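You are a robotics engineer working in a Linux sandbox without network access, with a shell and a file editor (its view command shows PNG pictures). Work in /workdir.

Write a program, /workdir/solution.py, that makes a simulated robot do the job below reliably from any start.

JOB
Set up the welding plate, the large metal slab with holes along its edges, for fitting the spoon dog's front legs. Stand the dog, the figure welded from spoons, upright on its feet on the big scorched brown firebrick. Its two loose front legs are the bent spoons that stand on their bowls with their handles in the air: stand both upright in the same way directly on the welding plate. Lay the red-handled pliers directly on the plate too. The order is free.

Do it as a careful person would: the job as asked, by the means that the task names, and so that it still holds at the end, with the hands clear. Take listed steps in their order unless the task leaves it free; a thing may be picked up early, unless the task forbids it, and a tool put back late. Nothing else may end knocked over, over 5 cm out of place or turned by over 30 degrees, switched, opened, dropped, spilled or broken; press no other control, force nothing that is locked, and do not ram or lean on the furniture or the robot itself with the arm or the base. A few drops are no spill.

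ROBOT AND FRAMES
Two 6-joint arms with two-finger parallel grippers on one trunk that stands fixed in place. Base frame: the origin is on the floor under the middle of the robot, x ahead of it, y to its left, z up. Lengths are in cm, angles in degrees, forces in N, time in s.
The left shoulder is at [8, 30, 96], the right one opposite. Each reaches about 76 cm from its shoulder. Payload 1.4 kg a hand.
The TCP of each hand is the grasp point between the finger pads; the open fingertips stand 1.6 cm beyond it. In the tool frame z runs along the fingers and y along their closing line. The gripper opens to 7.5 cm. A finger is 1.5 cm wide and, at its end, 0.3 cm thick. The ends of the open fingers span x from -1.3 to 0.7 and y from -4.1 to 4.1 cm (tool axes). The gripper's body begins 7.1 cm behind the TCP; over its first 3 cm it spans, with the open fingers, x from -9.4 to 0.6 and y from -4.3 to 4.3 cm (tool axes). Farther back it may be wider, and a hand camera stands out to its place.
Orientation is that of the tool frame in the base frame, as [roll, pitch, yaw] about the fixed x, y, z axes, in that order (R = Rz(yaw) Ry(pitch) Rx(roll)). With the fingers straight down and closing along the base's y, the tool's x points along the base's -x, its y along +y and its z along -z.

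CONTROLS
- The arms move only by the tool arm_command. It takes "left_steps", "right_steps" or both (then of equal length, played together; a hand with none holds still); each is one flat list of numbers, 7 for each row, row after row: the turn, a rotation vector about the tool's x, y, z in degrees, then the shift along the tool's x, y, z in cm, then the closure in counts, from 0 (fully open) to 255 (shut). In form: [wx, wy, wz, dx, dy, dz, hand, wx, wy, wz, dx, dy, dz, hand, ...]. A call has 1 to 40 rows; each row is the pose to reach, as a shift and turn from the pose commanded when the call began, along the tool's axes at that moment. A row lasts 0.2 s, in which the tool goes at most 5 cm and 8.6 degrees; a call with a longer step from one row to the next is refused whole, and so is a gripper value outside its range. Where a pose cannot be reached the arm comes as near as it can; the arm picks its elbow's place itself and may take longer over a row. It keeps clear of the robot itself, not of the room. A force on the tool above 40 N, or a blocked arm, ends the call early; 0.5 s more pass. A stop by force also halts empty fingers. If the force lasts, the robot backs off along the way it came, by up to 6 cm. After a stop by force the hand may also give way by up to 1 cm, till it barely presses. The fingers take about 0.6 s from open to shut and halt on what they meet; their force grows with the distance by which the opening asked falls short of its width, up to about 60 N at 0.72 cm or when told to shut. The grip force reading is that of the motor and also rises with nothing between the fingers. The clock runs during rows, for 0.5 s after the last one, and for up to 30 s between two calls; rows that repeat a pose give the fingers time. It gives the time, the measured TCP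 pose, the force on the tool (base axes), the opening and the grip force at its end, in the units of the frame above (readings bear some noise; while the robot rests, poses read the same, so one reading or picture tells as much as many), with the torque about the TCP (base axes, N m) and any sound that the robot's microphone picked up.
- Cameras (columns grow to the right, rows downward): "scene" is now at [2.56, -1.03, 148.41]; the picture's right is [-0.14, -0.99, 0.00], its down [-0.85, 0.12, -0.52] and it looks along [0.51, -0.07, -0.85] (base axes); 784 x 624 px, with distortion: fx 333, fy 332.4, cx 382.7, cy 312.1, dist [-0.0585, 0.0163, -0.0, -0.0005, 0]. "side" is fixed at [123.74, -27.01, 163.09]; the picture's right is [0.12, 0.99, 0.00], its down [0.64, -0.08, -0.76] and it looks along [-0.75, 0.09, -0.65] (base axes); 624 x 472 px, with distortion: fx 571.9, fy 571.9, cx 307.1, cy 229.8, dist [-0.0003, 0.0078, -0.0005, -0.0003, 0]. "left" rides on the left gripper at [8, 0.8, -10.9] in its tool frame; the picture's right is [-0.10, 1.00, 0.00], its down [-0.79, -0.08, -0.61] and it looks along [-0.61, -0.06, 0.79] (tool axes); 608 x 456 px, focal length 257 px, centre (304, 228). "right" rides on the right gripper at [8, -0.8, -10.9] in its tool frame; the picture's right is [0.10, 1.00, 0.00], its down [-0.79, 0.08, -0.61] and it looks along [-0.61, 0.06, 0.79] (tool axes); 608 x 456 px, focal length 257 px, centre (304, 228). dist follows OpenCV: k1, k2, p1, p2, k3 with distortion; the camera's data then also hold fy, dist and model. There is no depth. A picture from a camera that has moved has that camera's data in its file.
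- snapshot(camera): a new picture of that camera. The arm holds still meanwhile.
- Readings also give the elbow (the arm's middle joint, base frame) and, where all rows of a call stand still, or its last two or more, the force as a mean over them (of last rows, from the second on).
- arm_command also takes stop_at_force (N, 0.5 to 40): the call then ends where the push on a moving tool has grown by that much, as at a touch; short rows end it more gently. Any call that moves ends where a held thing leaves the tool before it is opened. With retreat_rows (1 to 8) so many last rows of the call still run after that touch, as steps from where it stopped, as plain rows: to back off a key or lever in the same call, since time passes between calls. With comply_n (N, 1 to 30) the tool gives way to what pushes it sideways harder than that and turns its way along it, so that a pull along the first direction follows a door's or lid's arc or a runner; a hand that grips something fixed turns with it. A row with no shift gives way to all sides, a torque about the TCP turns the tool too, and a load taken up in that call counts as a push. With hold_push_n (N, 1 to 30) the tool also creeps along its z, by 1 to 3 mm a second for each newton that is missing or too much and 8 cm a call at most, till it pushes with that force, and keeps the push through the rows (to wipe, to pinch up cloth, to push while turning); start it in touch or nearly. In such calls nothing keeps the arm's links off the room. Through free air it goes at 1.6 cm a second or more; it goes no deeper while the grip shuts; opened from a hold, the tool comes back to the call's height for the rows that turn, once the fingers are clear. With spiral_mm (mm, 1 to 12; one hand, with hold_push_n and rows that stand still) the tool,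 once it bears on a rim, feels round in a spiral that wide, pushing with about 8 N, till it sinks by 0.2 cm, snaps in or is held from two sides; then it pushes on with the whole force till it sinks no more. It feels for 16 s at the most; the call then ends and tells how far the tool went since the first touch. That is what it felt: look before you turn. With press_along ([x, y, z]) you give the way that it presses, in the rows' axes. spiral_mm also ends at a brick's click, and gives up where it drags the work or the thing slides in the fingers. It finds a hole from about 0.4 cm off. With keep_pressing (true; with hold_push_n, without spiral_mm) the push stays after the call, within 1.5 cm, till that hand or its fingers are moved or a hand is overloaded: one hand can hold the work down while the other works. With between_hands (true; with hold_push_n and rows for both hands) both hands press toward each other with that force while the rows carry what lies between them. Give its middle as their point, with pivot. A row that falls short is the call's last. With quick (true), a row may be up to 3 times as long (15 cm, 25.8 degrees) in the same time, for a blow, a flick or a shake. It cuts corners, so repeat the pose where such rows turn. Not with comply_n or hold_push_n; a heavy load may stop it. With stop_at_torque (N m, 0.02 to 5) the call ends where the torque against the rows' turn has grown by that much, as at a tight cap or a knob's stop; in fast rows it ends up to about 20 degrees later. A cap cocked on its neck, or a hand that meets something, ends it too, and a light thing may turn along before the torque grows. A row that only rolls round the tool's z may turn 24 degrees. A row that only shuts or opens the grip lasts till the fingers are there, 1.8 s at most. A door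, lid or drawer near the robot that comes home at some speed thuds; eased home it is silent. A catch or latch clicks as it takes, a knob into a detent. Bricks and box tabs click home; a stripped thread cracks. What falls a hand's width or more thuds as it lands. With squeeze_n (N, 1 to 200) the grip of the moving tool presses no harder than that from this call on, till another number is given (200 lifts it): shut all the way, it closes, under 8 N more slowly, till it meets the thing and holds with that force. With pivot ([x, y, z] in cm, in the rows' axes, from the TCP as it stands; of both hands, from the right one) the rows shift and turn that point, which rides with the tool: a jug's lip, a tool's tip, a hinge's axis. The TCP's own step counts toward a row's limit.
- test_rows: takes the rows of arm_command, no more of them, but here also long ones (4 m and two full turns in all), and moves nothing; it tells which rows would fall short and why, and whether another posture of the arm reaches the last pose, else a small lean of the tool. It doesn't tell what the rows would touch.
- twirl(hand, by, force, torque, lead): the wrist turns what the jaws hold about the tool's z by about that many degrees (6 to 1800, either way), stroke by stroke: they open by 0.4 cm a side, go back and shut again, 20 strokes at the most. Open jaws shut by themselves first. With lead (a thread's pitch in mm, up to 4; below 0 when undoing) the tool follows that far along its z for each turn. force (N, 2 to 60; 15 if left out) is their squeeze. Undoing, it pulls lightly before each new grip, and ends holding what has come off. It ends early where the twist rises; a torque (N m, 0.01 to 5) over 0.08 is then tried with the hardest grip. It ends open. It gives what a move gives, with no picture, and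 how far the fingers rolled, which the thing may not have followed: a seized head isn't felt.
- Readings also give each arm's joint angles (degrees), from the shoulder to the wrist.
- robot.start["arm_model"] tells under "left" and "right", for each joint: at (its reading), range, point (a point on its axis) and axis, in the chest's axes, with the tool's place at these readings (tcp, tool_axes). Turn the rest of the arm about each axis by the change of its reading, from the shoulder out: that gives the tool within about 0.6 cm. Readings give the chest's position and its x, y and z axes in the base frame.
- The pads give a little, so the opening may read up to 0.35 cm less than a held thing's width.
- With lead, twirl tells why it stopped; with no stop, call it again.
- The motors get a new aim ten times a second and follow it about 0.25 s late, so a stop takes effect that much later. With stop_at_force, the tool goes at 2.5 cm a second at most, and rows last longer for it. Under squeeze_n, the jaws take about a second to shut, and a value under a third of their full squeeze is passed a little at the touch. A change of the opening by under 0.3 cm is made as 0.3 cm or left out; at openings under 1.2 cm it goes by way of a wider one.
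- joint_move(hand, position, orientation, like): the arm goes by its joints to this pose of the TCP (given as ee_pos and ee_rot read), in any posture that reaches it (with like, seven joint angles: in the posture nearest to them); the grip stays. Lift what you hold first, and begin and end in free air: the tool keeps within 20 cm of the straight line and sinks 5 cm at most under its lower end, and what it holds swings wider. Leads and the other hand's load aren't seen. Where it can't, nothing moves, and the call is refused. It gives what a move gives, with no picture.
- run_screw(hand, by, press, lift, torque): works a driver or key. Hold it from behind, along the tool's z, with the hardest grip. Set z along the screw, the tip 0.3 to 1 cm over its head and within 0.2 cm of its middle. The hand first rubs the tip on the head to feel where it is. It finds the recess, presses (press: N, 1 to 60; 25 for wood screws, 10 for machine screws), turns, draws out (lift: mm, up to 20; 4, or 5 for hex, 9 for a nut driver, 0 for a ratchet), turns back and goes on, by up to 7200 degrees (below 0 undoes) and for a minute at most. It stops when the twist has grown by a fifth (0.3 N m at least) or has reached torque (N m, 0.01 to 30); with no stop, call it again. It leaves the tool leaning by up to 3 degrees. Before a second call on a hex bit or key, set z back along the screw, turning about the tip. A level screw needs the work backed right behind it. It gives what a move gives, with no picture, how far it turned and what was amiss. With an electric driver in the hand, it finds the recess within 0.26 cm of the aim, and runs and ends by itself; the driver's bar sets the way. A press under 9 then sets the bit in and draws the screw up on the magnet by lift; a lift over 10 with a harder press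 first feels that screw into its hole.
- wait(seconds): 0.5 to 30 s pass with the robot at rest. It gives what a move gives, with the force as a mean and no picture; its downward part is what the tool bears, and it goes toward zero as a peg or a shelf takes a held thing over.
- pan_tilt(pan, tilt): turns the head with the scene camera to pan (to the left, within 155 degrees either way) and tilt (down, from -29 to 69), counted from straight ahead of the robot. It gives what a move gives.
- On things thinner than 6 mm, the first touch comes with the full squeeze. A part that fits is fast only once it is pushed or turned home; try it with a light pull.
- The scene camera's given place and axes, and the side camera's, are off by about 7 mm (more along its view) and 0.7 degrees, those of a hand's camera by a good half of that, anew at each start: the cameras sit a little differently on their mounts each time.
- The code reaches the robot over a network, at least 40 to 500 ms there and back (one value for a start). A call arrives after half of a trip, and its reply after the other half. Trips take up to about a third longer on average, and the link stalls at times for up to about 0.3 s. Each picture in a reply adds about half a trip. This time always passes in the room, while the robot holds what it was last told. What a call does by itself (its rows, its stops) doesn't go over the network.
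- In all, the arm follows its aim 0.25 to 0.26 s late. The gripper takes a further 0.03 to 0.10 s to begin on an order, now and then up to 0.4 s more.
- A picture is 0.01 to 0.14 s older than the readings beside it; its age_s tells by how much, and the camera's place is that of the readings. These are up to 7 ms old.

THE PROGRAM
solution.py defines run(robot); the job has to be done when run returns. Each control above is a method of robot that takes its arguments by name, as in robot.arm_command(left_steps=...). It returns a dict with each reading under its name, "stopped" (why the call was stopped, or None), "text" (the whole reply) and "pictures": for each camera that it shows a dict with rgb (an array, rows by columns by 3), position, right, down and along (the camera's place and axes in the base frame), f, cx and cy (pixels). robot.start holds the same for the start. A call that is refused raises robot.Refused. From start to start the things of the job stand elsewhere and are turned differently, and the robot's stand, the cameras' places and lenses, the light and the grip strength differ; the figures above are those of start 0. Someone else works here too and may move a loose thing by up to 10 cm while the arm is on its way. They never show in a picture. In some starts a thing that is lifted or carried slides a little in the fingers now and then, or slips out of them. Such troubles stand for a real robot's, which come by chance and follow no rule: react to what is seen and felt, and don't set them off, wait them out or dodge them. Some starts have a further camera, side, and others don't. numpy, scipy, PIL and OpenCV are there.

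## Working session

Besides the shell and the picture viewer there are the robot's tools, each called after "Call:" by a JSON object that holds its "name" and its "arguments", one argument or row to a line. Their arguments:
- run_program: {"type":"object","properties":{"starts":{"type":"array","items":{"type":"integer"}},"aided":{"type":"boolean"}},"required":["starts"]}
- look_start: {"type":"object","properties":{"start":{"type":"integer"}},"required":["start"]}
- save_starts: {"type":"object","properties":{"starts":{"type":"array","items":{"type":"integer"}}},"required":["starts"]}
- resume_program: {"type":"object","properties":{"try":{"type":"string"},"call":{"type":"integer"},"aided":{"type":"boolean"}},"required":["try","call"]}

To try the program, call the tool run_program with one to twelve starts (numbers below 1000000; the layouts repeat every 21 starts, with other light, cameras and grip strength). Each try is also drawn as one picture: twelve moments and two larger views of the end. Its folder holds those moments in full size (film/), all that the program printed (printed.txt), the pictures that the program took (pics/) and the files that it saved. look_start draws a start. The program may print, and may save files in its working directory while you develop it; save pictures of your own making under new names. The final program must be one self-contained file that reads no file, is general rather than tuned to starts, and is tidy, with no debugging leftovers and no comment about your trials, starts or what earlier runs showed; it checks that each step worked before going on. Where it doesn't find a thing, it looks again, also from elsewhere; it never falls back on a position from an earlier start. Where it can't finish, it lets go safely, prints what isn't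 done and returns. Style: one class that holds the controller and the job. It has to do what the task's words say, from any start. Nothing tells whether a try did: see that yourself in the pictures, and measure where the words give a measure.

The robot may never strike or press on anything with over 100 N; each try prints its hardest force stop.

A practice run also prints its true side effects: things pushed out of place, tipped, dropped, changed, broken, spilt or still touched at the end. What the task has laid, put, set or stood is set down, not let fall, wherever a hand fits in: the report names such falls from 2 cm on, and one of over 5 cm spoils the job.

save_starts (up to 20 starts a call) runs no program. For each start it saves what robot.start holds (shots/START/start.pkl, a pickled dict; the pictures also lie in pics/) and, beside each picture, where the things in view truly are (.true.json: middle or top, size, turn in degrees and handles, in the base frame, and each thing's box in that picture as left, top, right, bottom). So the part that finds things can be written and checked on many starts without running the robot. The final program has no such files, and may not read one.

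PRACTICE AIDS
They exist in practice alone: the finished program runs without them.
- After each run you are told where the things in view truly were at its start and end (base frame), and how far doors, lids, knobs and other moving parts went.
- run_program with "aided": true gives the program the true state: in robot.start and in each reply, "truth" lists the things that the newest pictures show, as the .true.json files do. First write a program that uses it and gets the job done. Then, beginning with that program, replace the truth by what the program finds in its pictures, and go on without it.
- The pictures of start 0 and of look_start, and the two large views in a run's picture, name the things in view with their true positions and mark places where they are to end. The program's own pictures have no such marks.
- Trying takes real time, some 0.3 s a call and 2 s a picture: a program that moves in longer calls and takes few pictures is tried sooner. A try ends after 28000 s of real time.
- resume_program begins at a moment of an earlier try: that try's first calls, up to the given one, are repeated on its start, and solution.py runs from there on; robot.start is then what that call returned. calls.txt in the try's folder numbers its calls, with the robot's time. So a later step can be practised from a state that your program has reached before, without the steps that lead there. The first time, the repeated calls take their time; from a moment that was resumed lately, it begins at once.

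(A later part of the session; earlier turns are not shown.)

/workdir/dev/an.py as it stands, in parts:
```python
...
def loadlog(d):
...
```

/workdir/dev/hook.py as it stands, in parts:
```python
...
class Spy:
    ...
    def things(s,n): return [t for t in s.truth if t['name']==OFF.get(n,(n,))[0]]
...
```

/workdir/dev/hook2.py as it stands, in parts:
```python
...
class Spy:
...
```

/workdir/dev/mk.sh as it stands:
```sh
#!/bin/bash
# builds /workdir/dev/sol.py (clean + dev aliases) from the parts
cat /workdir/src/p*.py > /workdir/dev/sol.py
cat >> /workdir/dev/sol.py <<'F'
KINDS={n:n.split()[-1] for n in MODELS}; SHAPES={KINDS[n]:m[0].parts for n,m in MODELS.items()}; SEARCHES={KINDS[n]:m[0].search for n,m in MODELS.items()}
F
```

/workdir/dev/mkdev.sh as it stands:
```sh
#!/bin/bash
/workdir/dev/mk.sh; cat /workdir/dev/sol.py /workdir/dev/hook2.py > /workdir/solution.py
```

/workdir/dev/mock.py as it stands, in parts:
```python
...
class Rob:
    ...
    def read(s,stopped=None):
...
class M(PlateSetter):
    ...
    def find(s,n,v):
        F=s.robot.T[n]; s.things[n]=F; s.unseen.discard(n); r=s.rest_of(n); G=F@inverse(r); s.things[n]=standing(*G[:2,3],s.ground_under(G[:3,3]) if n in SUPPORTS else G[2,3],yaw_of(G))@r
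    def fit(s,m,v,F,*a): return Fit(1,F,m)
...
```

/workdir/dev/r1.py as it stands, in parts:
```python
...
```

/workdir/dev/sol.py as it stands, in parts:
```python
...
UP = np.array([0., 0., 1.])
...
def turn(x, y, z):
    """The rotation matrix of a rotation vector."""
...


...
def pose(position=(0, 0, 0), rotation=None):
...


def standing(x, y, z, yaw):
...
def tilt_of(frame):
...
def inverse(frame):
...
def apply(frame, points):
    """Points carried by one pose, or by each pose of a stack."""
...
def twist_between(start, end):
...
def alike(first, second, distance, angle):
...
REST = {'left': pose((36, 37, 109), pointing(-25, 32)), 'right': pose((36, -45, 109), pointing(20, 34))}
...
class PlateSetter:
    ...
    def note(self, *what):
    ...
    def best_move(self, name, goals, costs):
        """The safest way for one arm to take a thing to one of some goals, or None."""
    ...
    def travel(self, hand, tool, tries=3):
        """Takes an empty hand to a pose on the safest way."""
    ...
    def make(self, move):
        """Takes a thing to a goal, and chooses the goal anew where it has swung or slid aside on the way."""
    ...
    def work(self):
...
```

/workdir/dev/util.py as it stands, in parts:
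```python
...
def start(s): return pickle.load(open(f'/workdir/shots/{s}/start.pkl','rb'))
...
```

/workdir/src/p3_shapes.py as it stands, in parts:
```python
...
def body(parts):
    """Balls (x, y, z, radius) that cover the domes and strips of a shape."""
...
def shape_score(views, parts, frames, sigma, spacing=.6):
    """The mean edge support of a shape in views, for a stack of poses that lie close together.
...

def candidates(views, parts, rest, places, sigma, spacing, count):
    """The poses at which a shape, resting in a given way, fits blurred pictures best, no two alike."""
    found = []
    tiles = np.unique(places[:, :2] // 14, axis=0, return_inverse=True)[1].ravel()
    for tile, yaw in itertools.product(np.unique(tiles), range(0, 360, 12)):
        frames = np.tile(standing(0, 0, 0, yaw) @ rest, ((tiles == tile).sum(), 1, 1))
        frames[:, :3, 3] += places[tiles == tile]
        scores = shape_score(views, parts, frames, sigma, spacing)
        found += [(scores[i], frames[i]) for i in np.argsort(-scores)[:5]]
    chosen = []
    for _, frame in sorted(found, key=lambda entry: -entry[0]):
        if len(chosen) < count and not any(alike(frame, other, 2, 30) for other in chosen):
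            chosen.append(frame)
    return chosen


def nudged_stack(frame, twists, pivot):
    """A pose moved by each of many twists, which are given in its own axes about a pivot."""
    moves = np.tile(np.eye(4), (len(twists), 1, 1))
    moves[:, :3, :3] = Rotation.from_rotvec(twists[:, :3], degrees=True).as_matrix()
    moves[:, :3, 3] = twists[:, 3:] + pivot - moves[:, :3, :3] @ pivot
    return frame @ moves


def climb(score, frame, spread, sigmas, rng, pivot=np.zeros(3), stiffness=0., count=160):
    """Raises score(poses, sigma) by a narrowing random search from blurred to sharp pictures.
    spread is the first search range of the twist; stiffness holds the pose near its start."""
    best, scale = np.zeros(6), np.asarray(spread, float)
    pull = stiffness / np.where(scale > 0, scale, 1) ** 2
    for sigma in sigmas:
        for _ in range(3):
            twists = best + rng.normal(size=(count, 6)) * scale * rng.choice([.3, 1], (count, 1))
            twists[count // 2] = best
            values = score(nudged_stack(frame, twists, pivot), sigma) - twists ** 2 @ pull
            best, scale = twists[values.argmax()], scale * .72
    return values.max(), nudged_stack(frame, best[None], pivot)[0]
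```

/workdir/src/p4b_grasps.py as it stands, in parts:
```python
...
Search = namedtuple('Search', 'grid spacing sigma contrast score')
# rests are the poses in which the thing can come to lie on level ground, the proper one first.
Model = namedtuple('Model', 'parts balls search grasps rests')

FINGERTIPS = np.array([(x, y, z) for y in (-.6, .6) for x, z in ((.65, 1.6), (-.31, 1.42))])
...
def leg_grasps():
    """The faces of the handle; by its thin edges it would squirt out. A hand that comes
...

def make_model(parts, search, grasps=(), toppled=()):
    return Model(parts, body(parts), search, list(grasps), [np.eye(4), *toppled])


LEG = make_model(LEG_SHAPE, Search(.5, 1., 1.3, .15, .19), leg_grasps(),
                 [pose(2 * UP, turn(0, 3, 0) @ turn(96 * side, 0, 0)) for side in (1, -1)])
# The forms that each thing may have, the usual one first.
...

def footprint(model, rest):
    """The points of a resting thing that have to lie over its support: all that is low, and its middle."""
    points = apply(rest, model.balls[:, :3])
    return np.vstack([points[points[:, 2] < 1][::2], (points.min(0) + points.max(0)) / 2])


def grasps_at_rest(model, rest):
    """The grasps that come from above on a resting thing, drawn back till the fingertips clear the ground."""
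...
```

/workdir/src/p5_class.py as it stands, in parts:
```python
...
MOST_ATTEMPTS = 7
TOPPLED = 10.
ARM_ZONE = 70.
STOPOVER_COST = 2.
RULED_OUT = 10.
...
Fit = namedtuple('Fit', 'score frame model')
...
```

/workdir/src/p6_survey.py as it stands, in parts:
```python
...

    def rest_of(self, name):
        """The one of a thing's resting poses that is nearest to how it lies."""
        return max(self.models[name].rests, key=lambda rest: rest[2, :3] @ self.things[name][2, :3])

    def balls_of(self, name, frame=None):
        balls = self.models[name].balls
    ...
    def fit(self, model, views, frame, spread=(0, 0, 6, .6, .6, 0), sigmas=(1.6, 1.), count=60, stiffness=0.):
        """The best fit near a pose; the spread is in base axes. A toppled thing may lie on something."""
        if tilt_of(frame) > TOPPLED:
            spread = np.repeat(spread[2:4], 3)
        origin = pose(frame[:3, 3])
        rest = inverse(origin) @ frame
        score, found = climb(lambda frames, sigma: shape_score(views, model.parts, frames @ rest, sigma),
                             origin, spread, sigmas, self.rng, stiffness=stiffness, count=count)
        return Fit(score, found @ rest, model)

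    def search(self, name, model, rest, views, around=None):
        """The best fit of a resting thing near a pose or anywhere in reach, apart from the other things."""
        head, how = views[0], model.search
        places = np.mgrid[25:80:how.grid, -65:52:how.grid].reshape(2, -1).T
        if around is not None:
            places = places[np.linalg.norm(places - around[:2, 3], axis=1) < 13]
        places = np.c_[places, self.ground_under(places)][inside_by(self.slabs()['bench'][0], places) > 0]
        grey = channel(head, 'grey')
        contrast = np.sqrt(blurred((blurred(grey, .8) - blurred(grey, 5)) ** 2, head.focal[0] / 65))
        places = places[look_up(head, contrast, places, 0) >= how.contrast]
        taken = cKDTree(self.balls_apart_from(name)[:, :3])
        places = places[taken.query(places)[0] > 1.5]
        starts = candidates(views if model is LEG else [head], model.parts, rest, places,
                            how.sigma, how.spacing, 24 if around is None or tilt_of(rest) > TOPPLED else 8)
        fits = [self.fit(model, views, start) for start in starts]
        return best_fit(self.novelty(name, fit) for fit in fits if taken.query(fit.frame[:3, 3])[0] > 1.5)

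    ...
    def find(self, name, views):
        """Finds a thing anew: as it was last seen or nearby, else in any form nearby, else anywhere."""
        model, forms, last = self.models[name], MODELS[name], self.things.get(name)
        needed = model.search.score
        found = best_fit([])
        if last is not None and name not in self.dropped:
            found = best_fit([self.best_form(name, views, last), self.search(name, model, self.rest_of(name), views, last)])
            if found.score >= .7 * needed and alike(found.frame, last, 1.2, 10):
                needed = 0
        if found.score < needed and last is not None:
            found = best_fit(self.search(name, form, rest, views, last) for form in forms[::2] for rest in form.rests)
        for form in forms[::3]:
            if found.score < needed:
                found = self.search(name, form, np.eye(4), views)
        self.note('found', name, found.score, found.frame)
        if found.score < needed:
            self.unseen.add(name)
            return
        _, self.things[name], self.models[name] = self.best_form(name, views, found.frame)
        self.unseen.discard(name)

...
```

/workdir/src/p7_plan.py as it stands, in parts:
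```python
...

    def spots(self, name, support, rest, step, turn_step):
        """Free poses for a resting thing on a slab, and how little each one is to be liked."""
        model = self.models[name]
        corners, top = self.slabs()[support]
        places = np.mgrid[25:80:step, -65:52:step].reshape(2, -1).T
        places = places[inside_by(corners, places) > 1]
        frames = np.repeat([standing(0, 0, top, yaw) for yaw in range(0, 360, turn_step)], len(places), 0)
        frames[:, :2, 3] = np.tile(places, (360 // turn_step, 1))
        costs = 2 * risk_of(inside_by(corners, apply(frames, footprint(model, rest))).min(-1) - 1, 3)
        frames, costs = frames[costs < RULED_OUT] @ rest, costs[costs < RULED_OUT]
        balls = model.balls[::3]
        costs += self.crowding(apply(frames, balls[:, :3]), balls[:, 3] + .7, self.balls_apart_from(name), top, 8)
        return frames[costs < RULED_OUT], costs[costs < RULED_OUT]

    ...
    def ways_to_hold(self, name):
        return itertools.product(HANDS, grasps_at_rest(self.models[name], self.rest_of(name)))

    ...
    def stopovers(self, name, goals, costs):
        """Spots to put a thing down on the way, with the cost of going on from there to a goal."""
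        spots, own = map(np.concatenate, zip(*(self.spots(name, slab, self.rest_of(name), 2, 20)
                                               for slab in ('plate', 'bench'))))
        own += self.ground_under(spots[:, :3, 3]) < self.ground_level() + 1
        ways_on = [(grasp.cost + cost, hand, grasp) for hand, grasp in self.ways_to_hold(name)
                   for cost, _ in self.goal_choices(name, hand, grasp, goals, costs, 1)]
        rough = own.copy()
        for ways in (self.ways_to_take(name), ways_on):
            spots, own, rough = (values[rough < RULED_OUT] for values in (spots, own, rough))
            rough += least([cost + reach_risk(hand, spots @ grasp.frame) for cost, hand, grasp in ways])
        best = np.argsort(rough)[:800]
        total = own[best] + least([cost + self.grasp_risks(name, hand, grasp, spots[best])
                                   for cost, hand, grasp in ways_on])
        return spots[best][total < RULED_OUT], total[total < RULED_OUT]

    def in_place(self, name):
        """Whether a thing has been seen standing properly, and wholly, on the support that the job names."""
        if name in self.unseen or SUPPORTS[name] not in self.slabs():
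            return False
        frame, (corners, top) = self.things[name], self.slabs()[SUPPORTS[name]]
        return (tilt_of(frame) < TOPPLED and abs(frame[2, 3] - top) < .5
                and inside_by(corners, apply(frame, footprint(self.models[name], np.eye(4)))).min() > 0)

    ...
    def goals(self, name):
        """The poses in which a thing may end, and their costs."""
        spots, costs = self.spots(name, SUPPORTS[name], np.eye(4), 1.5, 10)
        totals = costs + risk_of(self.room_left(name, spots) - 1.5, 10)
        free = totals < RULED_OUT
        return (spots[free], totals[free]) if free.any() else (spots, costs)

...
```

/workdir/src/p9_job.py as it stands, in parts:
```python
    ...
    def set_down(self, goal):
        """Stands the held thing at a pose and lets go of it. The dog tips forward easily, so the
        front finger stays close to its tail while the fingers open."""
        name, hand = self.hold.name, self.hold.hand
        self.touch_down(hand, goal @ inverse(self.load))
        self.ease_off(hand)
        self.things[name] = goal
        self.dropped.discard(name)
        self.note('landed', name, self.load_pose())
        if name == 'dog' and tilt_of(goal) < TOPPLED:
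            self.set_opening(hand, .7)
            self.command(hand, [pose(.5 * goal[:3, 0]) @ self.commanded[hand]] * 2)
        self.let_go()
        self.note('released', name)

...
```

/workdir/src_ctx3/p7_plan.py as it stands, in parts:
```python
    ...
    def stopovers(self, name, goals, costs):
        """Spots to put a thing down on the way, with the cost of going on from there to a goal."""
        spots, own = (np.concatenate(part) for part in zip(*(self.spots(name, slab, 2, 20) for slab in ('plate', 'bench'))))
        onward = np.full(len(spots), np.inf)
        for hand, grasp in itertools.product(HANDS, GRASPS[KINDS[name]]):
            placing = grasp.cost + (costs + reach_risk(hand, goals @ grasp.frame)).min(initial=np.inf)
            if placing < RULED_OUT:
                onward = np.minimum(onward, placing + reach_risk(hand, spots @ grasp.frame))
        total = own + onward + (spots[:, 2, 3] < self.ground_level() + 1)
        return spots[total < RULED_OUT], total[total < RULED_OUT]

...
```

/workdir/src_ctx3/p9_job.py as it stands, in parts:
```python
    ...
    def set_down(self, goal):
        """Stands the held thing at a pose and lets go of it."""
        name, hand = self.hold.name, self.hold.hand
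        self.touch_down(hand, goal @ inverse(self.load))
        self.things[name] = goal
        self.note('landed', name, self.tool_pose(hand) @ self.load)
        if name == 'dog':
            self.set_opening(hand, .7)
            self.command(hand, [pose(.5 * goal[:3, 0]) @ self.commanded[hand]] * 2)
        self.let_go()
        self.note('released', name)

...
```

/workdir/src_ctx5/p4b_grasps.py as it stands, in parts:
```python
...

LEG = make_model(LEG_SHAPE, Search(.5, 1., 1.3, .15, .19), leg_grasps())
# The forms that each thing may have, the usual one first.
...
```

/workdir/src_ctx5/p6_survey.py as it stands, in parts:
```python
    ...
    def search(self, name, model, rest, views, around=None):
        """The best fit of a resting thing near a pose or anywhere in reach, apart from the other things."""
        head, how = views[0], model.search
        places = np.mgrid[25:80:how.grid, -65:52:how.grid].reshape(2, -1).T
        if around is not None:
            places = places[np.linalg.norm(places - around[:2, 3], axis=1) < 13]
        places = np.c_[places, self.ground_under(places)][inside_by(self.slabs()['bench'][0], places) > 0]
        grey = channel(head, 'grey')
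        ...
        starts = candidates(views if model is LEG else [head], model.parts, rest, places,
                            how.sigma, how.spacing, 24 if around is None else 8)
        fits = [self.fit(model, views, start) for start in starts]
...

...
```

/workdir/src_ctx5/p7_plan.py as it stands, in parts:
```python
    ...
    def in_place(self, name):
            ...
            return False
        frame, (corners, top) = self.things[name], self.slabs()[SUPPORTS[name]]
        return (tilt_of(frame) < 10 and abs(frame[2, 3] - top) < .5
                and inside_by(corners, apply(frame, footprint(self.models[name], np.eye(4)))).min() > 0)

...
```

```bash
cd /workdir; python3 - <<'E'
def edit(p,*pairs):
    s=open(p).read()
    for a,b in pairs:
        assert s.count(a)==1,(p,a,s.count(a))
        s=s.replace(a,b)
    open(p,'w').write(s)
edit('src/p4b_grasps.py',
('''# rests are the poses in which the thing can come to lie on level ground, the proper one first.
Model = namedtuple('Model', 'parts balls search grasps rests')''','''# The footprint holds the points that have to lie over the thing's support.
Model = namedtuple('Model', 'parts balls footprint search grasps')'''),
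('''def make_model(parts, search, grasps=(), toppled=()):
    return Model(parts, body(parts), search, list(grasps), [np.eye(4), *toppled])
''','''def clear_of_ground(grasps):
    """The grasps that come from above, drawn back till the fingertips clear the ground."""
    for grasp in grasps:
        descent = -grasp.frame[2, 2]
        back = max(-apply(grasp.frame, FINGERTIPS)[:, 2].min(), 0) / descent
        if descent > .4 and back < 1.7:
            yield grasp._replace(frame=grasp.frame @ pose((0, 0, -back)))


def make_model(parts, search, grasps=()):
    balls = body(parts)
    points = balls[:, :3]
    footprint = np.vstack([points[points[:, 2] < 1][::2], (points.min(0) + points.max(0)) / 2])
    return Model(parts, balls, footprint, search, list(clear_of_ground(grasps)))
'''),
("leg_grasps(),\n                 [pose(2 * UP, turn(0, 3, 0) @ turn(96 * side, 0, 0)) for side in (1, -1)])","leg_grasps())"))
s=open('src/p4b_grasps.py').read(); s=s[:s.index("\n\ndef footprint(model, rest)")]+"\n\n"; open('src/p4b_grasps.py','w').write(s)
edit('src/p3_shapes.py',
('''def candidates(views, parts, rest, places, sigma, spacing, count):
    """The poses at which a shape, resting in a given way, fits blurred pictures best, no two alike."""''','''def candidates(views, parts, places, sigma, spacing, count):
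    """The upright poses at which a shape fits blurred pictures best, no two alike."""'''),
("standing(0, 0, 0, yaw) @ rest, (","standing(0, 0, 0, yaw), ("),
("frames[:, :3, 3] += places","frames[:, :3, 3] = places"),
('''def nudged_stack(frame, twists, pivot):
    """A pose moved by each of many twists, which are given in its own axes about a pivot."""''','''def nudged_stack(frame, twists):
    """A pose moved by each of many twists, which are given in its own axes."""'''),
("twists[:, 3:] + pivot - moves[:, :3, :3] @ pivot","twists[:, 3:]"),
("rng, pivot=np.zeros(3), stiffness","rng, stiffness"),
("nudged_stack(frame, twists, pivot), sigma)","nudged_stack(frame, twists), sigma)"),
("best[None], pivot)","best[None])"))
edit('src/p5_class.py',("TOPPLED = 10.\n",""))
edit('src/p6_survey.py',
('''    def rest_of(self, name):
        """The one of a thing's resting poses that is nearest to how it lies."""
        return max(self.models[name].rests, key=lambda rest: rest[2, :3] @ self.things[name][2, :3])

''',''),
('''        """The best fit near a pose; the spread is in base axes. A toppled thing may lie on something."""
        if tilt_of(frame) > TOPPLED:
            spread = np.repeat(spread[2:4], 3)
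        origin = pose(frame[:3, 3])
        rest = inverse(origin) @ frame
        score, found = climb(lambda frames, sigma: shape_score(views, model.parts, frames @ rest, sigma),
                             origin, spread, sigmas, self.rng, stiffness=stiffness, count=count)
        return Fit(score, found @ rest, model)
''','''        """The best fit of a model near a pose."""
        return Fit(*climb(lambda frames, sigma: shape_score(views, model.parts, frames, sigma),
                          frame, spread, sigmas, self.rng, stiffness, count), model)
'''),
('''    def search(self, name, model, rest, views, around=None):
        """The best fit of a resting thing near''','''    def search(self, name, model, views, around=None):
        """The best fit of a thing near'''),
("model.parts, rest, places,","model.parts, places,"),
("24 if around is None or tilt_of(rest) > TOPPLED else 8","24 if around is None else 8"),
("self.search(name, model, self.rest_of(name), views, last)","self.search(name, model, views, last)"),
("self.search(name, form, rest, views, last) for form in forms[::2] for rest in form.rests)","self.search(name, form, views, last) for form in forms[::2])"),
("self.search(name, form, np.eye(4), views)","self.search(name, form, views)"))
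edit('src/p7_plan.py',
('''    def spots(self, name, support, rest, step, turn_step):
        """Free poses for a resting thing on''','''    def spots(self, name, support, step, turn_step):
        """Free poses for a thing on'''),
("apply(frames, footprint(model, rest))","apply(frames, model.footprint)"),
("frames[costs < RULED_OUT] @ rest, costs","frames[costs < RULED_OUT], costs"),
("grasps_at_rest(self.models[name], self.rest_of(name))","self.models[name].grasps"),
('''zip(*(self.spots(name, slab, self.rest_of(name), 2, 20)
                                               for slab in ('plate', 'bench'))))''','''zip(*(self.spots(name, slab, 2, 20) for slab in ('plate', 'bench'))))'''),
("tilt_of(frame) < TOPPLED","tilt_of(frame) < 10"),
("footprint(self.models[name], np.eye(4))","self.models[name].footprint"),
("SUPPORTS[name], np.eye(4), 1.5, 10)","SUPPORTS[name], 1.5, 10)"))
edit('src/p9_job.py',
("if name == 'dog' and tilt_of(goal) < TOPPLED:","if name == 'dog':"))
E
dev/mk.sh; grep -n "rest\b\|pivot" src/*.py; sed -i 's/@s.j.models\[n\].rests\[s.ev.get(.rest.,0)\]//; s/r=s.rest_of(n); G=F@inverse(r); /G=F; /; s/yaw_of(G))@r$/yaw_of(G))/' dev/mock.py; cd dev; export OMP_NUM_THREADS=1 OPENBLAS_NUM_THREADS=1; (time python3 mock.py 4 "dict(slip=(2,3))") 2>&1 | tail -5; python3 mock.py 9 "dict(stop=(1,12))" | tail -2; cat f8.py
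```

```text
src/p5_class.py:5:# At rest the hands leave the head's view free, and their cameras see the bench from both sides.
src/p6_survey.py:104:        """Brings the hands to rest and finds everything anew, from further places if need be."""
src/p7_plan.py:9:            distances, nearest = cKDTree(balls[:, :3]).query(centres, distance_upper_bound=comfortable + 6)
src/p7_plan.py:10:            risk += contact_risk((distances - np.r_[balls[:, 3], 0][nearest] - radii).min(-1), comfortable, tight)
ValueError: zero-size array to reduction operation minimum which has no identity

real	0m0.733s
user	0m0.625s
sys	0m0.074s
from f1 import *
for j,views,T,s in load():
    for rnd in range(2):
        t=time.time(); out=[]; j.note=lambda *a:out.append('%s %.2f'%(a[1][:3],a[2]))
        for n in MODELS: j.find(n,views)
        err=[min(np.linalg.norm((F-G)[:2,3])+abs(twist_between(F,G)[2])/10 for G in T.get(KINDS[n],[j.plate_pose()@standing(-12.2,34.9,-2,-90)])) for n,F in j.things.items()]
        print(s[-4:],np.array(err).round(1),*out,[m is j.models['pliers'] for m in MODELS['pliers']].index(True),j.unseen,'%.0fs'%(time.time()-t))Traceback (most recent call last):
  File "/workdir/dev/mock.py", line 2, in <module>
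    from g1 import *
  File "/workdir/dev/g1.py", line 1, in <module>
    from f1 import *
  File "/workdir/dev/f1.py", line 1, in <module>
    from r1 import *
  File "/workdir/dev/r1.py", line 3, in <module>
    from sol import *
  File "/workdir/dev/sol.py", line 626, in <module>
    'brick': [make_model(BRICK_SHAPE, Search(1.3, 1.5, 2.5, 0., .22))],
              ~~~~~~~~~~^^^^^^^^^^^^^^^^^^^^^^^^^^^^^^^^^^^^^^^^^^^^^
  File "/workdir/dev/sol.py", line 619, in make_model
    footprint = np.vstack([points[points[:, 2] < 1][::2], (points.min(0) + points.max(0)) / 2])
                                                           ~~~~~~~~~~^^^
    return umr_minimum(a, axis, None, out, keepdims, initial, where)
ValueError: zero-size array to reduction operation minimum which has no identity
```

```bash
cd /workdir; cat > dev/ed.py <<'E'
def edit(p,*pairs):
    p='/workdir/src/'+p; s=open(p).read()
    for a,b in pairs:
        assert s.count(a)==1,(p,a,s.count(a))
        s=s.replace(a,b)
    open(p,'w').write(s)
E
cd dev; python3 - <<'E'
from ed import *
edit('p4b_grasps.py',
('''# The footprint holds the points that have to lie over the thing's support.
Model = namedtuple('Model', 'parts balls footprint search grasps')''','''Model = namedtuple('Model', 'parts balls search grasps')'''),
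('''    balls = body(parts)
    points = balls[:, :3]
    footprint = np.vstack([points[points[:, 2] < 1][::2], (points.min(0) + points.max(0)) / 2])
    return Model(parts, balls, footprint, search, list(clear_of_ground(grasps)))
''','''    return Model(parts, body(parts), search, list(clear_of_ground(grasps)))


def footprint(model):
    """The points of a thing that have to lie over its support: all that is low, and its middle."""
    points = model.balls[:, :3]
    return np.vstack([points[points[:, 2] < 1][::2], (points.min(0) + points.max(0)) / 2])
'''))
edit('p7_plan.py',("model.footprint","footprint(model)"),("self.models[name].footprint","footprint(self.models[name])"))
E
./mk.sh; export OMP_NUM_THREADS=1 OPENBLAS_NUM_THREADS=1; (python3 mock.py 4 "dict(slip=(2,3))" 2>&1 | tail -3) & python3 mock.py 9 "dict(stop=(1,12))" 2>&1| tail -3; wait; timeout 500 python3 f8.py | cut -c1-150 | head -12
```

```text
dogR 1.6[64,-8,90 y-90 az-58>3 l62 r8.2/4.8] firL 4.0[49,-17,87 y40 az-35>-43 l55 r13.6/3.5] !! the left arm stopped: the held thing left the tool firL 5.0[49,-17,87 y40 az-35>-43 l55 r13.6/3.5] firR 0.9[56,-35,87 y40 az-36>-36 l36 r6.5/4.6] secL 4.0[55,7,85 y-80 az-24>-3 l36 r11.0/3.5] secR 2.3[49,-47,87 y-80 az25>25 l55 r6.3/10.5] pliL 3.3[49,-23,87 y-90 az-61>-61 l46 r6.4/2.3] calls 117
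dogR 2.7[54,-4,90 y-109 az-55>-13 l48 r7.0/5.2] !! the right arm stopped: force dogR 2.7[54,-4,90 y-109 az-55>-13 l48 r7.0/5.2] firL 5.2[39,-11,87 y-80 az28>-25 l36 r11.2/3.0] firR 0.8[58,-34,87 y-100 az-21>-23 l36 r10.7/5.7] secL 3.9[41,-13,87 y-100 az3>-16 l55 r9.4/6.7] secR 0.8[40,-42,87 y-100 az-23>-23 l36 r11.5/14.5] pliL 2.2[40,-20,87 y-109 az-37>-57 l30 r9.4/3.4] calls 129
art1 [0.1 0.1 0.5 0.2 0.4 0.3] bri 0.32 dog 0.25 pli 0.51 cla 0.57 fir 0.37 sec 0.23 0 set() 37s
art1 [0.1 0.2 0.5 0.2 0.4 0.3] bri 0.31 dog 0.25 pli 0.51 cla 0.57 fir 0.37 sec 0.24 0 set() 9s
rt11 [0.1 0.1 0.3 0.3 0.2 0.3] bri 0.30 dog 0.28 pli 0.48 cla 0.57 fir 0.38 sec 0.27 0 set() 33s
rt11 [0.1 0.1 0.2 0.2 0.2 0.3] bri 0.30 dog 0.28 pli 0.48 cla 0.57 fir 0.38 sec 0.28 0 set() 8s
rt12 [0.2 0.2 0.4 0.2 0.4 0.4] bri 0.33 dog 0.29 pli 0.50 cla 0.51 fir 0.37 sec 0.34 0 set() 36s
rt12 [0.2 0.3 0.4 0.2 0.4 0.4] bri 0.33 dog 0.30 pli 0.50 cla 0.51 fir 0.37 sec 0.35 0 set() 9s
rt20 [0.2 0.2 0.5 0.1 0.4 0.7] bri 0.35 dog 0.31 pli 0.54 cla 0.50 fir 0.42 sec 0.31 0 set() 38s
rt20 [0.1 0.2 0.5 0.1 0.4 0.6] bri 0.35 dog 0.31 pli 0.54 cla 0.51 fir 0.42 sec 0.32 0 set() 9s
rt27 [0.1 0.2 0.5 0.5 0.5 0.6] bri 0.33 dog 0.29 pli 0.51 cla 0.51 fir 0.34 sec 0.25 0 set() 35s
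rt27 [0.2 0.2 0.5 0.5 0.5 0.6] bri 0.33 dog 0.29 pli 0.51 cla 0.51 fir 0.35 sec 0.26 0 set() 8s
art9 [0.2 0.2 0.5 0.7 0.5 0.4] bri 0.32 dog 0.33 pli 0.56 cla 0.45 fir 0.42 sec 0.30 0 set() 32s
art9 [0.2 0.2 0.4 0.7 0.5 0.4] bri 0.31 dog 0.33 pli 0.56 cla 0.44 fir 0.42 sec 0.31 0 set() 8s
```

```bash
cd /workdir; dev/mkdev.sh
```

```text
(no output)
```

Call:
{"name": "run_program", "arguments": {
  "starts": [306,307,308,309,310]
}}

```text
start 306: the program ran to its end; ended at 527 s after 229 calls; force stops 0; side effects: none; picture: runs/029_start306/film.png
truly, at the start (base frame, cm): spoon dog middle [58.6, -27.2, 96.2], turned -152.0 degrees; scorched firebrick middle [56.9, -8.2, 88.5], turned -90.0 degrees; bent spoon leg middle [52.6, 14.5, 91.1], turned -110.0 degrees; welding plate middle [53.8, -30.3, 86.0], turned -90.0 degrees; bent spoon leg middle [46.5, 24.2, 91.1], turned -2.0 degrees; pliers middle [58.2, 18.9, 85.8], turned -90.0 degrees; teaspoon middle [46.5, 36.0, 85.4], turned -90.0 degrees; teaspoon middle [54.9, 33.5, 85.4], turned -93.0 degrees; spoon handle middle [49.1, 47.5, 85.4], turned to 0.0 degrees (shut 0.0, open 90.0); earth clamp middle [41.3, 4.6, 86.2], turned -90.0 degrees; earth clamp lever middle [41.3, 5.0, 89.8], turned to -1.0 degrees (shut 0.0, open 22.0); steel shim middle [43.6, -6.0, 87.3], turned -98.0 degrees; spoon handle offcut middle [45.4, -5.5, 87.5], turned -112.0 degrees; spoon handle middle [54.2, 46.5, 85.4], turned to 0.0 degrees (shut 0.0, open 90.0); teaspoon middle [59.7, 33.0, 85.4], turned -86.0 degrees; top bench drawer middle [58.0, 25.2, 71.5], slid to 0.0 (shut 0.0, open 38.0)
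truly, at the end (base frame, cm): spoon dog middle [61.3, -3.7, 99.1], turned -110.0 degrees; scorched firebrick middle [56.9, -8.2, 88.5], turned -90.0 degrees; bent spoon leg middle [63.0, -26.1, 93.1], turned -88.0 degrees; welding plate middle [53.8, -30.3, 86.0], turned -90.0 degrees; bent spoon leg middle [53.9, -37.4, 93.1], turned 36.0 degrees; pliers middle [43.2, -24.6, 87.8], turned -92.0 degrees; teaspoon middle [46.5, 36.0, 85.4], turned -90.0 degrees; spoon handle middle [49.1, 47.5, 85.4], turned to 0.0 degrees (shut 0.0, open 90.0); teaspoon middle [54.9, 33.5, 85.4], turned -93.0 degrees; spoon handle middle [54.2, 46.5, 85.4], turned to 0.0 degrees (shut 0.0, open 90.0); white firebrick middle [58.9, -56.1, 88.4], turned -90.0 degrees; teaspoon middle [59.7, 33.0, 85.4], turned -86.0 degrees; spoon handle middle [59.8, 46.5, 85.4], turned to 0.0 degrees (shut 0.0, open 90.0); tablespoon middle [49.0, 58.4, 85.5], turned -89.0 degrees; tablespoon middle [54.6, 57.4, 85.5], turned -92.0 degrees; earth clamp lever middle [41.3, 5.0, 89.8], turned to -1.0 degrees (shut 0.0, open 22.0)
truly, parts that move: spoon handle turns from 0 (shut) to 90 (open) degrees: 0 at the start, 0 to 0 on the way, 0 at the end; earth clamp lever turns from 0 (shut) to 22 (open) degrees: -1 at the start, -1 to -1 on the way, -1 at the end; spoon handle turns from 0 (shut) to 90 (open) degrees: 0 at the start, 0 to 0 on the way, 0 at the end; top bench drawer slides from 0 (shut) to 380 (open) mm: 0 at the start, 0 to 0 on the way, 0 at the end; spoon handle turns from 0 (shut) to 90 (open) degrees: 0 at the start, 0 to 0 on the way, 0 at the end; torch trigger slides from 0 (shut) to 5 (open) mm: -0 at the start, -0 to -0 on the way, -0 at the end; spoon handle turns from 0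 (shut) to 90 (open) degrees: 0 at the start, 0 to 0 on the way, 0 at the end

start 307: the program ran to its end; ended at 512 s after 228 calls; force stops 0; side effects: none; picture: runs/029_start307/film.png
truly, at the start (base frame, cm): spoon dog middle [63.6, -27.2, 96.2], turned -152.0 degrees; scorched firebrick middle [61.9, -8.2, 88.5], turned -90.0 degrees; bent spoon leg middle [55.3, 11.9, 91.1], turned 55.0 degrees; welding plate middle [58.8, -30.3, 86.0], turned -90.0 degrees; bent spoon leg middle [52.9, 21.7, 91.1], turned -80.0 degrees; pliers middle [63.2, 18.9, 85.8], turned -90.0 degrees; teaspoon middle [51.5, 36.0, 85.4], turned -90.0 degrees; teaspoon middle [59.9, 33.5, 85.4], turned -93.0 degrees; spoon handle middle [54.1, 47.5, 85.4], turned to 0.0 degrees (shut 0.0, open 90.0); teaspoon middle [64.7, 33.0, 85.4], turned -86.0 degrees; spoon handle middle [59.2, 46.5, 85.4], turned to 0.0 degrees (shut 0.0, open 90.0); earth clamp middle [46.3, 4.6, 86.2], turned -90.0 degrees; earth clamp lever middle [46.3, 5.0, 89.8], turned to -1.0 degrees (shut 0.0, open 22.0); top bench drawer middle [63.0, 25.2, 71.5], slid to 0.0 (shut 0.0, open 38.0); spoon handle middle [64.8, 46.5, 85.4], turned to 0.0 degrees (shut 0.0, open 90.0); steel shim middle [48.6, -6.0, 87.3], turned -98.0 degrees
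truly, at the end (base frame, cm): spoon dog middle [66.0, -3.0, 99.1], turned -120.0 degrees; scorched firebrick middle [61.9, -8.2, 88.5], turned -90.0 degrees; bent spoon leg middle [60.2, -29.0, 93.1], turned 69.0 degrees; welding plate middle [58.8, -30.3, 86.0], turned -90.0 degrees; bent spoon leg middle [50.3, -39.8, 93.1], turned -117.0 degrees; pliers middle [47.8, -23.4, 87.8], turned -103.0 degrees; teaspoon middle [51.5, 36.0, 85.4], turned -90.0 degrees; spoon handle middle [54.1, 47.5, 85.4], turned to 0.0 degrees (shut 0.0, open 90.0); teaspoon middle [59.9, 33.5, 85.4], turned -93.0 degrees; spoon handle middle [59.2, 46.5, 85.4], turned to 0.0 degrees (shut 0.0, open 90.0); white firebrick middle [63.9, -56.1, 88.4], turned -90.0 degrees; teaspoon middle [64.7, 33.0, 85.4], turned -86.0 degrees; tablespoon middle [54.0, 58.4, 85.5], turned -89.0 degrees; earth clamp lever middle [46.3, 5.0, 89.8], turned to -1.0 degrees (shut 0.0, open 22.0); spoon handle middle [64.8, 46.5, 85.4], turned to 0.0 degrees (shut 0.0, open 90.0); tablespoon middle [59.6, 57.4, 85.5], turned -92.0 degrees
truly, parts that move: spoon handle turns from 0 (shut) to 90 (open) degrees: 0 at the start, 0 to 0 on the way, 0 at the end; spoon handle turns from 0 (shut) to 90 (open) degrees: 0 at the start, 0 to 0 on the way, 0 at the end; earth clamp lever turns from 0 (shut) to 22 (open) degrees: -1 at the start, -1.1 to -1 on the way, -1 at the end; top bench drawer slides from 0 (shut) to 380 (open) mm: 0 at the start, 0 to 0 on the way, 0 at the end; spoon handle turns from 0 (shut) to 90 (open) degrees: 0 at the start, 0 to 0 on the way, 0 at the end; torch trigger slides from 0 (shut) to 5 (open) mm: -0 at the start, -0 to -0 on the way, -0 at the end; spoon handle turns from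 0 (shut) to 90 (open) degrees: 0 at the start, 0 to 0 on the way, 0 at the end

start 308: the program ran to its end; ended at 533 s after 223 calls; force stops 0; side effects: none; picture: runs/029_start308/film.png
truly, at the start (base frame, cm): spoon dog middle [58.6, -27.2, 96.2], turned -152.0 degrees; scorched firebrick middle [56.9, -8.2, 88.5], turned -90.0 degrees; bent spoon leg middle [50.3, 11.5, 91.1], turned -11.0 degrees; welding plate middle [53.8, -30.3, 86.0], turned -90.0 degrees; bent spoon leg middle [47.9, 21.7, 91.1], turned -80.0 degrees; pliers middle [58.2, 18.9, 85.8], turned -90.0 degrees; teaspoon middle [46.5, 36.0, 85.4], turned -90.0 degrees; teaspoon middle [54.9, 33.5, 85.4], turned -93.0 degrees; spoon handle middle [49.1, 47.5, 85.4], turned to 0.0 degrees (shut 0.0, open 90.0); teaspoon middle [59.7, 33.0, 85.4], turned -86.0 degrees; spoon handle middle [54.2, 46.5, 85.4], turned to 0.0 degrees (shut 0.0, open 90.0); earth clamp middle [41.3, 4.6, 86.2], turned -90.0 degrees; earth clamp lever middle [41.3, 5.0, 89.8], turned to -1.0 degrees (shut 0.0, open 22.0); top bench drawer middle [58.0, 25.2, 71.5], slid to 0.0 (shut 0.0, open 38.0); spoon handle middle [59.8, 46.5, 85.4], turned to 0.0 degrees (shut 0.0, open 90.0); steel shim middle [43.6, -6.0, 87.3], turned -98.0 degrees
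truly, at the end (base frame, cm): spoon dog middle [60.2, -3.5, 99.1], turned -107.0 degrees; scorched firebrick middle [56.9, -8.2, 88.5], turned -90.0 degrees; bent spoon leg middle [57.3, -32.5, 93.1], turned 38.0 degrees; welding plate middle [53.8, -30.3, 86.0], turned -90.0 degrees; bent spoon leg middle [45.3, -42.3, 93.1], turned -119.0 degrees; pliers middle [44.3, -24.1, 87.8], turned -87.0 degrees; teaspoon middle [46.5, 36.0, 85.4], turned -90.0 degrees; spoon handle middle [49.1, 47.5, 85.4], turned to 0.0 degrees (shut 0.0, open 90.0); teaspoon middle [54.9, 33.5, 85.4], turned -93.0 degrees; spoon handle middle [54.2, 46.5, 85.4], turned to 0.0 degrees (shut 0.0, open 90.0); white firebrick middle [58.9, -56.1, 88.4], turned -90.0 degrees; teaspoon middle [59.7, 33.0, 85.4], turned -86.0 degrees; tablespoon middle [49.0, 58.4, 85.5], turned -89.0 degrees; spoon handle middle [59.8, 46.5, 85.4], turned to 0.0 degrees (shut 0.0, open 90.0); tablespoon middle [54.6, 57.4, 85.5], turned -92.0 degrees; earth clamp lever middle [41.3, 5.0, 89.8], turned to -1.0 degrees (shut 0.0, open 22.0)
truly, parts that move: spoon handle turns from 0 (shut) to 90 (open) degrees: 0 at the start, 0 to 0 on the way, 0 at the end; spoon handle turns from 0 (shut) to 90 (open) degrees: 0 at the start, 0 to 0 on the way, 0 at the end; earth clamp lever turns from 0 (shut) to 22 (open) degrees: -1 at the start, -1 to -1 on the way, -1 at the end; top bench drawer slides from 0 (shut) to 380 (open) mm: 0 at the start, 0 to 0 on the way, 0 at the end; spoon handle turns from 0 (shut) to 90 (open) degrees: 0 at the start, 0 to 0 on the way, 0 at the end; torch trigger slides from 0 (shut) to 5 (open) mm: -0 at the start, -0 to -0 on the way, -0 at the end; spoon handle turns from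 0 (shut) to 90 (open) degrees: 0 at the start, 0 to 0 on the way, 0 at the end

start 309: the program ran to its end; ended at 457 s after 228 calls; force stops 0; side effects: none; picture: runs/029_start309/film.png
truly, at the start (base frame, cm): spoon dog middle [58.6, -22.2, 96.2], turned -152.0 degrees; scorched firebrick middle [56.9, -3.2, 88.5], turned -90.0 degrees; bent spoon leg middle [50.7, 16.9, 91.1], turned 12.0 degrees; welding plate middle [53.8, -25.3, 86.0], turned -90.0 degrees; bent spoon leg middle [47.9, 26.7, 91.1], turned -80.0 degrees; pliers middle [58.2, 23.9, 85.8], turned -90.0 degrees; teaspoon middle [46.5, 41.0, 85.4], turned -90.0 degrees; earth clamp middle [41.3, 9.6, 86.2], turned -90.0 degrees; earth clamp lever middle [41.3, 10.0, 89.8], turned to -1.0 degrees (shut 0.0, open 22.0); teaspoon middle [54.9, 38.5, 85.4], turned -93.0 degrees; spoon handle middle [49.1, 52.5, 85.4], turned to 0.0 degrees (shut 0.0, open 90.0); teaspoon middle [59.7, 38.0, 85.4], turned -86.0 degrees; steel shim middle [43.6, -1.0, 87.3], turned -98.0 degrees; spoon handle middle [54.2, 51.5, 85.4], turned to 0.0 degrees (shut 0.0, open 90.0); top bench drawer middle [58.0, 30.2, 71.5], slid to 0.0 (shut 0.0, open 38.0); spoon handle offcut middle [45.4, -0.5, 87.5], turned -112.0 degrees
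truly, at the end (base frame, cm): spoon dog middle [59.9, 1.9, 99.1], turned -108.0 degrees; scorched firebrick middle [56.9, -3.2, 88.5], turned -90.0 degrees; bent spoon leg middle [44.5, -40.8, 93.1], turned 60.0 degrees; welding plate middle [53.8, -25.3, 86.0], turned -90.0 degrees; bent spoon leg middle [57.3, -33.6, 93.1], turned -119.0 degrees; pliers middle [44.1, -18.9, 87.8], turned -89.0 degrees; teaspoon middle [46.5, 41.0, 85.4], turned -90.0 degrees; teaspoon middle [54.9, 38.5, 85.4], turned -93.0 degrees; spoon handle middle [49.1, 52.5, 85.4], turned to 0.0 degrees (shut 0.0, open 90.0); white firebrick middle [58.9, -51.1, 88.4], turned -90.0 degrees; earth clamp lever middle [41.3, 10.0, 89.8], turned to -1.0 degrees (shut 0.0, open 22.0); spoon handle middle [54.2, 51.5, 85.4], turned to 0.0 degrees (shut 0.0, open 90.0); teaspoon middle [59.7, 38.0, 85.4], turned -87.0 degrees; earth clamp middle [41.3, 9.6, 86.2], turned -90.0 degrees; spoon handle middle [59.8, 51.5, 85.4], turned to 0.0 degrees (shut 0.0, open 90.0); tablespoon middle [49.0, 63.4, 85.5], turned -89.0 degrees
truly, parts that move: earth clamp lever turns from 0 (shut) to 22 (open) degrees: -1 at the start, -1 to -1 on the way, -1 at the end; spoon handle turns from 0 (shut) to 90 (open) degrees: 0 at the start, 0 to 0 on the way, 0 at the end; spoon handle turns from 0 (shut) to 90 (open) degrees: 0 at the start, 0 to 0 on the way, 0 at the end; top bench drawer slides from 0 (shut) to 380 (open) mm: 0 at the start, 0 to 0 on the way, 0 at the end; spoon handle turns from 0 (shut) to 90 (open) degrees: 0 at the start, 0 to 0 on the way, 0 at the end; spoon handle turns from 0 (shut) to 90 (open) degrees: 0 at the start, 0 to 0 on the way, 0 at the end; torch trigger slides from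 0 (shut) to 5 (open) mm: -0 at the start, -0 to -0 on the way, -0 at the end

start 310: the program ran to its end; ended at 476 s after 227 calls; force stops 0; side effects: none; picture: runs/029_start310/film.png
truly, at the start (base frame, cm): spoon dog middle [58.6, -27.2, 96.2], turned -152.0 degrees; scorched firebrick middle [56.9, -8.2, 88.5], turned -90.0 degrees; bent spoon leg middle [50.0, 11.1, 91.1], turned 35.0 degrees; welding plate middle [53.8, -30.3, 86.0], turned -90.0 degrees; bent spoon leg middle [47.9, 21.7, 91.1], turned -80.0 degrees; pliers middle [58.2, 18.9, 85.8], turned -90.0 degrees; teaspoon middle [46.5, 36.0, 85.4], turned -90.0 degrees; teaspoon middle [54.9, 33.5, 85.4], turned -93.0 degrees; spoon handle middle [49.1, 47.5, 85.4], turned to 0.0 degrees (shut 0.0, open 90.0); teaspoon middle [59.7, 33.0, 85.4], turned -86.0 degrees; spoon handle middle [54.2, 46.5, 85.4], turned to 0.0 degrees (shut 0.0, open 90.0); earth clamp middle [41.3, 4.6, 86.2], turned -90.0 degrees; earth clamp lever middle [41.3, 5.0, 89.8], turned to -1.0 degrees (shut 0.0, open 22.0); top bench drawer middle [58.0, 25.2, 71.5], slid to 0.0 (shut 0.0, open 38.0); spoon handle middle [59.8, 46.5, 85.4], turned to 0.0 degrees (shut 0.0, open 90.0); steel shim middle [43.6, -6.0, 87.3], turned -98.0 degrees
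truly, at the end (base frame, cm): spoon dog middle [59.9, -3.6, 99.1], turned -105.0 degrees; scorched firebrick middle [56.9, -8.2, 88.5], turned -90.0 degrees; bent spoon leg middle [44.0, -46.0, 93.1], turned 78.0 degrees; welding plate middle [53.8, -30.3, 86.0], turned -90.0 degrees; bent spoon leg middle [52.7, -37.8, 93.1], turned -119.0 degrees; pliers middle [42.5, -24.2, 87.8], turned -93.0 degrees; teaspoon middle [46.5, 36.0, 85.4], turned -90.0 degrees; spoon handle middle [49.1, 47.5, 85.4], turned to 0.0 degrees (shut 0.0, open 90.0); teaspoon middle [54.9, 33.5, 85.4], turned -93.0 degrees; spoon handle middle [54.2, 46.5, 85.4], turned to 0.0 degrees (shut 0.0, open 90.0); white firebrick middle [58.9, -56.1, 88.4], turned -90.0 degrees; teaspoon middle [59.7, 33.0, 85.4], turned -86.0 degrees; tablespoon middle [49.0, 58.4, 85.5], turned -89.0 degrees; spoon handle middle [59.8, 46.5, 85.4], turned to 0.0 degrees (shut 0.0, open 90.0); tablespoon middle [54.6, 57.4, 85.5], turned -92.0 degrees; earth clamp lever middle [41.3, 5.0, 89.8], turned to -1.0 degrees (shut 0.0, open 22.0)
truly, parts that move: spoon handle turns from 0 (shut) to 90 (open) degrees: 0 at the start, 0 to 0 on the way, 0 at the end; spoon handle turns from 0 (shut) to 90 (open) degrees: 0 at the start, 0 to 0 on the way, 0 at the end; earth clamp lever turns from 0 (shut) to 22 (open) degrees: -1 at the start, -1 to -1 on the way, -1 at the end; top bench drawer slides from 0 (shut) to 380 (open) mm: 0 at the start, 0 to 0 on the way, 0 at the end; spoon handle turns from 0 (shut) to 90 (open) degrees: 0 at the start, 0 to 0 on the way, 0 at the end; torch trigger slides from 0 (shut) to 5 (open) mm: -0 at the start, -0 to -0 on the way, -0 at the end; spoon handle turns from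 0 (shut) to 90 (open) degrees: 0 at the start, 0 to 0 on the way, 0 at the end
```

```bash
cd /workdir; cd dev; export OMP_NUM_THREADS=1 OPENBLAS_NUM_THREADS=1; python3 an2.py 306 307 308 309 310; cat > an3.py <<'E'
"""slides of the load in the fingers and plan costs, without truth"""
from an import *
for d in sys.argv[1:]:
    d,st,L,N,TR=loadlog(d); out=[]; first=None
    for n,t,a,state,things,load in N:
        if a[0]=='move': out.append('| %s%s %.1f'%(a[1][1][:3],a[1][2][0].upper(),a[1][0]))
        if a[0]=='gripped': first=load
        if a[0]=='landed':
            tw=twist_between(inverse(first),inverse(load)); c=np.linalg.norm(tw[3:]); r=np.linalg.norm(tw[:3])
            if c>1. or r>6: out.append('slid %.1fcm %ddeg'%(c,r))
        if a[0]=='down' and (a[1][-1]>.7 or a[1][-1]<-.8): out.append('dn %.1f'%a[1][-1])
    print(d[-3:],*out)
E
python3 an3.py 301 302 303 304 305 306 307 308 309 310
```

```text
029_start306 dogR firL firR secL secR pliL | {'load:pli': np.float64(0.14)} 
029_start307 dogR firL firR secL secR pliL | {'found:dog': np.float64(0.17), 'load:pli': np.float64(0.13)} 
029_start308 dogR firL firR secL secR pliL | {'found:dog': np.float64(0.16)} 
029_start309 dogR firL firR secL secR pliL | {'load:pli': np.float64(0.19)} 
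029_start310 dogR firL firR secL secR pliL |  
301 | dogR 1.4 | firL 4.0 slid 1.2cm 1deg | firR 0.9 | secL 3.4 | secR 1.1 | pliL 2.5
302 | dogR 1.6 | firL 4.4 | firR 0.9 | secR 2.5 | pliL 2.4 slid 1.4cm 7deg
303 | dogR 2.3 | firL 3.8 | firR 0.8 | secR 2.3 | pliL 2.2 slid 0.8cm 8deg
304 | dogR 1.4 | firL 5.2 | firR 2.0 | secL 3.5 | secR 0.9 | pliL 2.5
305 | dogR 1.7 | firL 8.1 | firR 0.9 | secL 3.6 slid 2.0cm 1deg | secL 4.6 | secR 1.1 | pliL 2.6
306 | dogR 1.3 | firL 4.8 | firR 0.9 | secL 3.5 | secR 1.1 | pliL 2.3
307 | dogR 1.6 | firL 4.8 | firR 0.9 | secL 3.7 | secR 0.9 | pliL 3.1
308 | dogR 1.4 | firL 4.0 | firR 0.8 | secL 4.1 | secR 0.9 | pliL 2.5
309 | dogR 1.6 | firL 3.7 | firR 0.8 | secL 3.2 | secR 1.2 | pliL 2.4
310 | dogR 1.4 | firL 4.0 | firR 0.9 | secL 3.5 | secR 1.1 | pliL 2.5 slid 1.3cm 8deg
```

```bash
cd /workdir/dev; cat > e8.py <<'E'
class Y(X):
    done=set()
    def next_move(s):
        move=super().next_move()
        if move and move.name not in s.done:
            s.done.add(move.name); v=move.name
            if v=='second leg': return move
            saved={k:(dict(x) if isinstance(x,dict) else x) for k,x in vars(s).items() if k in('things','sightings','overview','bare','clutter','odds','models')}
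            F=s.things[v]; spots,costs=s.spots(v,'plate' if v=='dog' else 'bench',1.,10)
            d=np.linalg.norm((spots-F)[:,:2,3],axis=1); keep=(d>6)&(d<10)&((spots[:,:3,:3]*F[:3,:3]).sum((1,2))>1+2*np.cos(np.radians(25)))
            rng=np.random.default_rng(int(1000*abs(s.robot.start['left_ee_pos'][0]))+len(s.done))
            way=np.exp(2j*np.pi*rng.random()); bias=1-((spots-F)[:,:2,3]@[1,1j]/way).real/np.maximum(d,1)
            m=s.best_move(v,spots[keep],(costs/2+bias)[keep]) if keep.any() else None
            if m:
                s.note('move',m); s.make(m); s.travel(m.hand,REST[m.hand]); print(s.robot.n,'SOMEONE',v,(s.things[v]-F)[:2,3].round(1))
                vars(s).update(saved)
        return move
def run(robot):
    r=Spy(robot); s=Y(r)
    try: s.work()
    except Exception: print(traceback.format_exc()[-600:])
    pickle.dump(({k:v for k,v in r.start.items() if k!='pictures'},r.log,s.notes),open('log2.pkl','wb'))
E
cat sol.py hook2.py e8.py > ../solution.py
```

```text
(no output)
```

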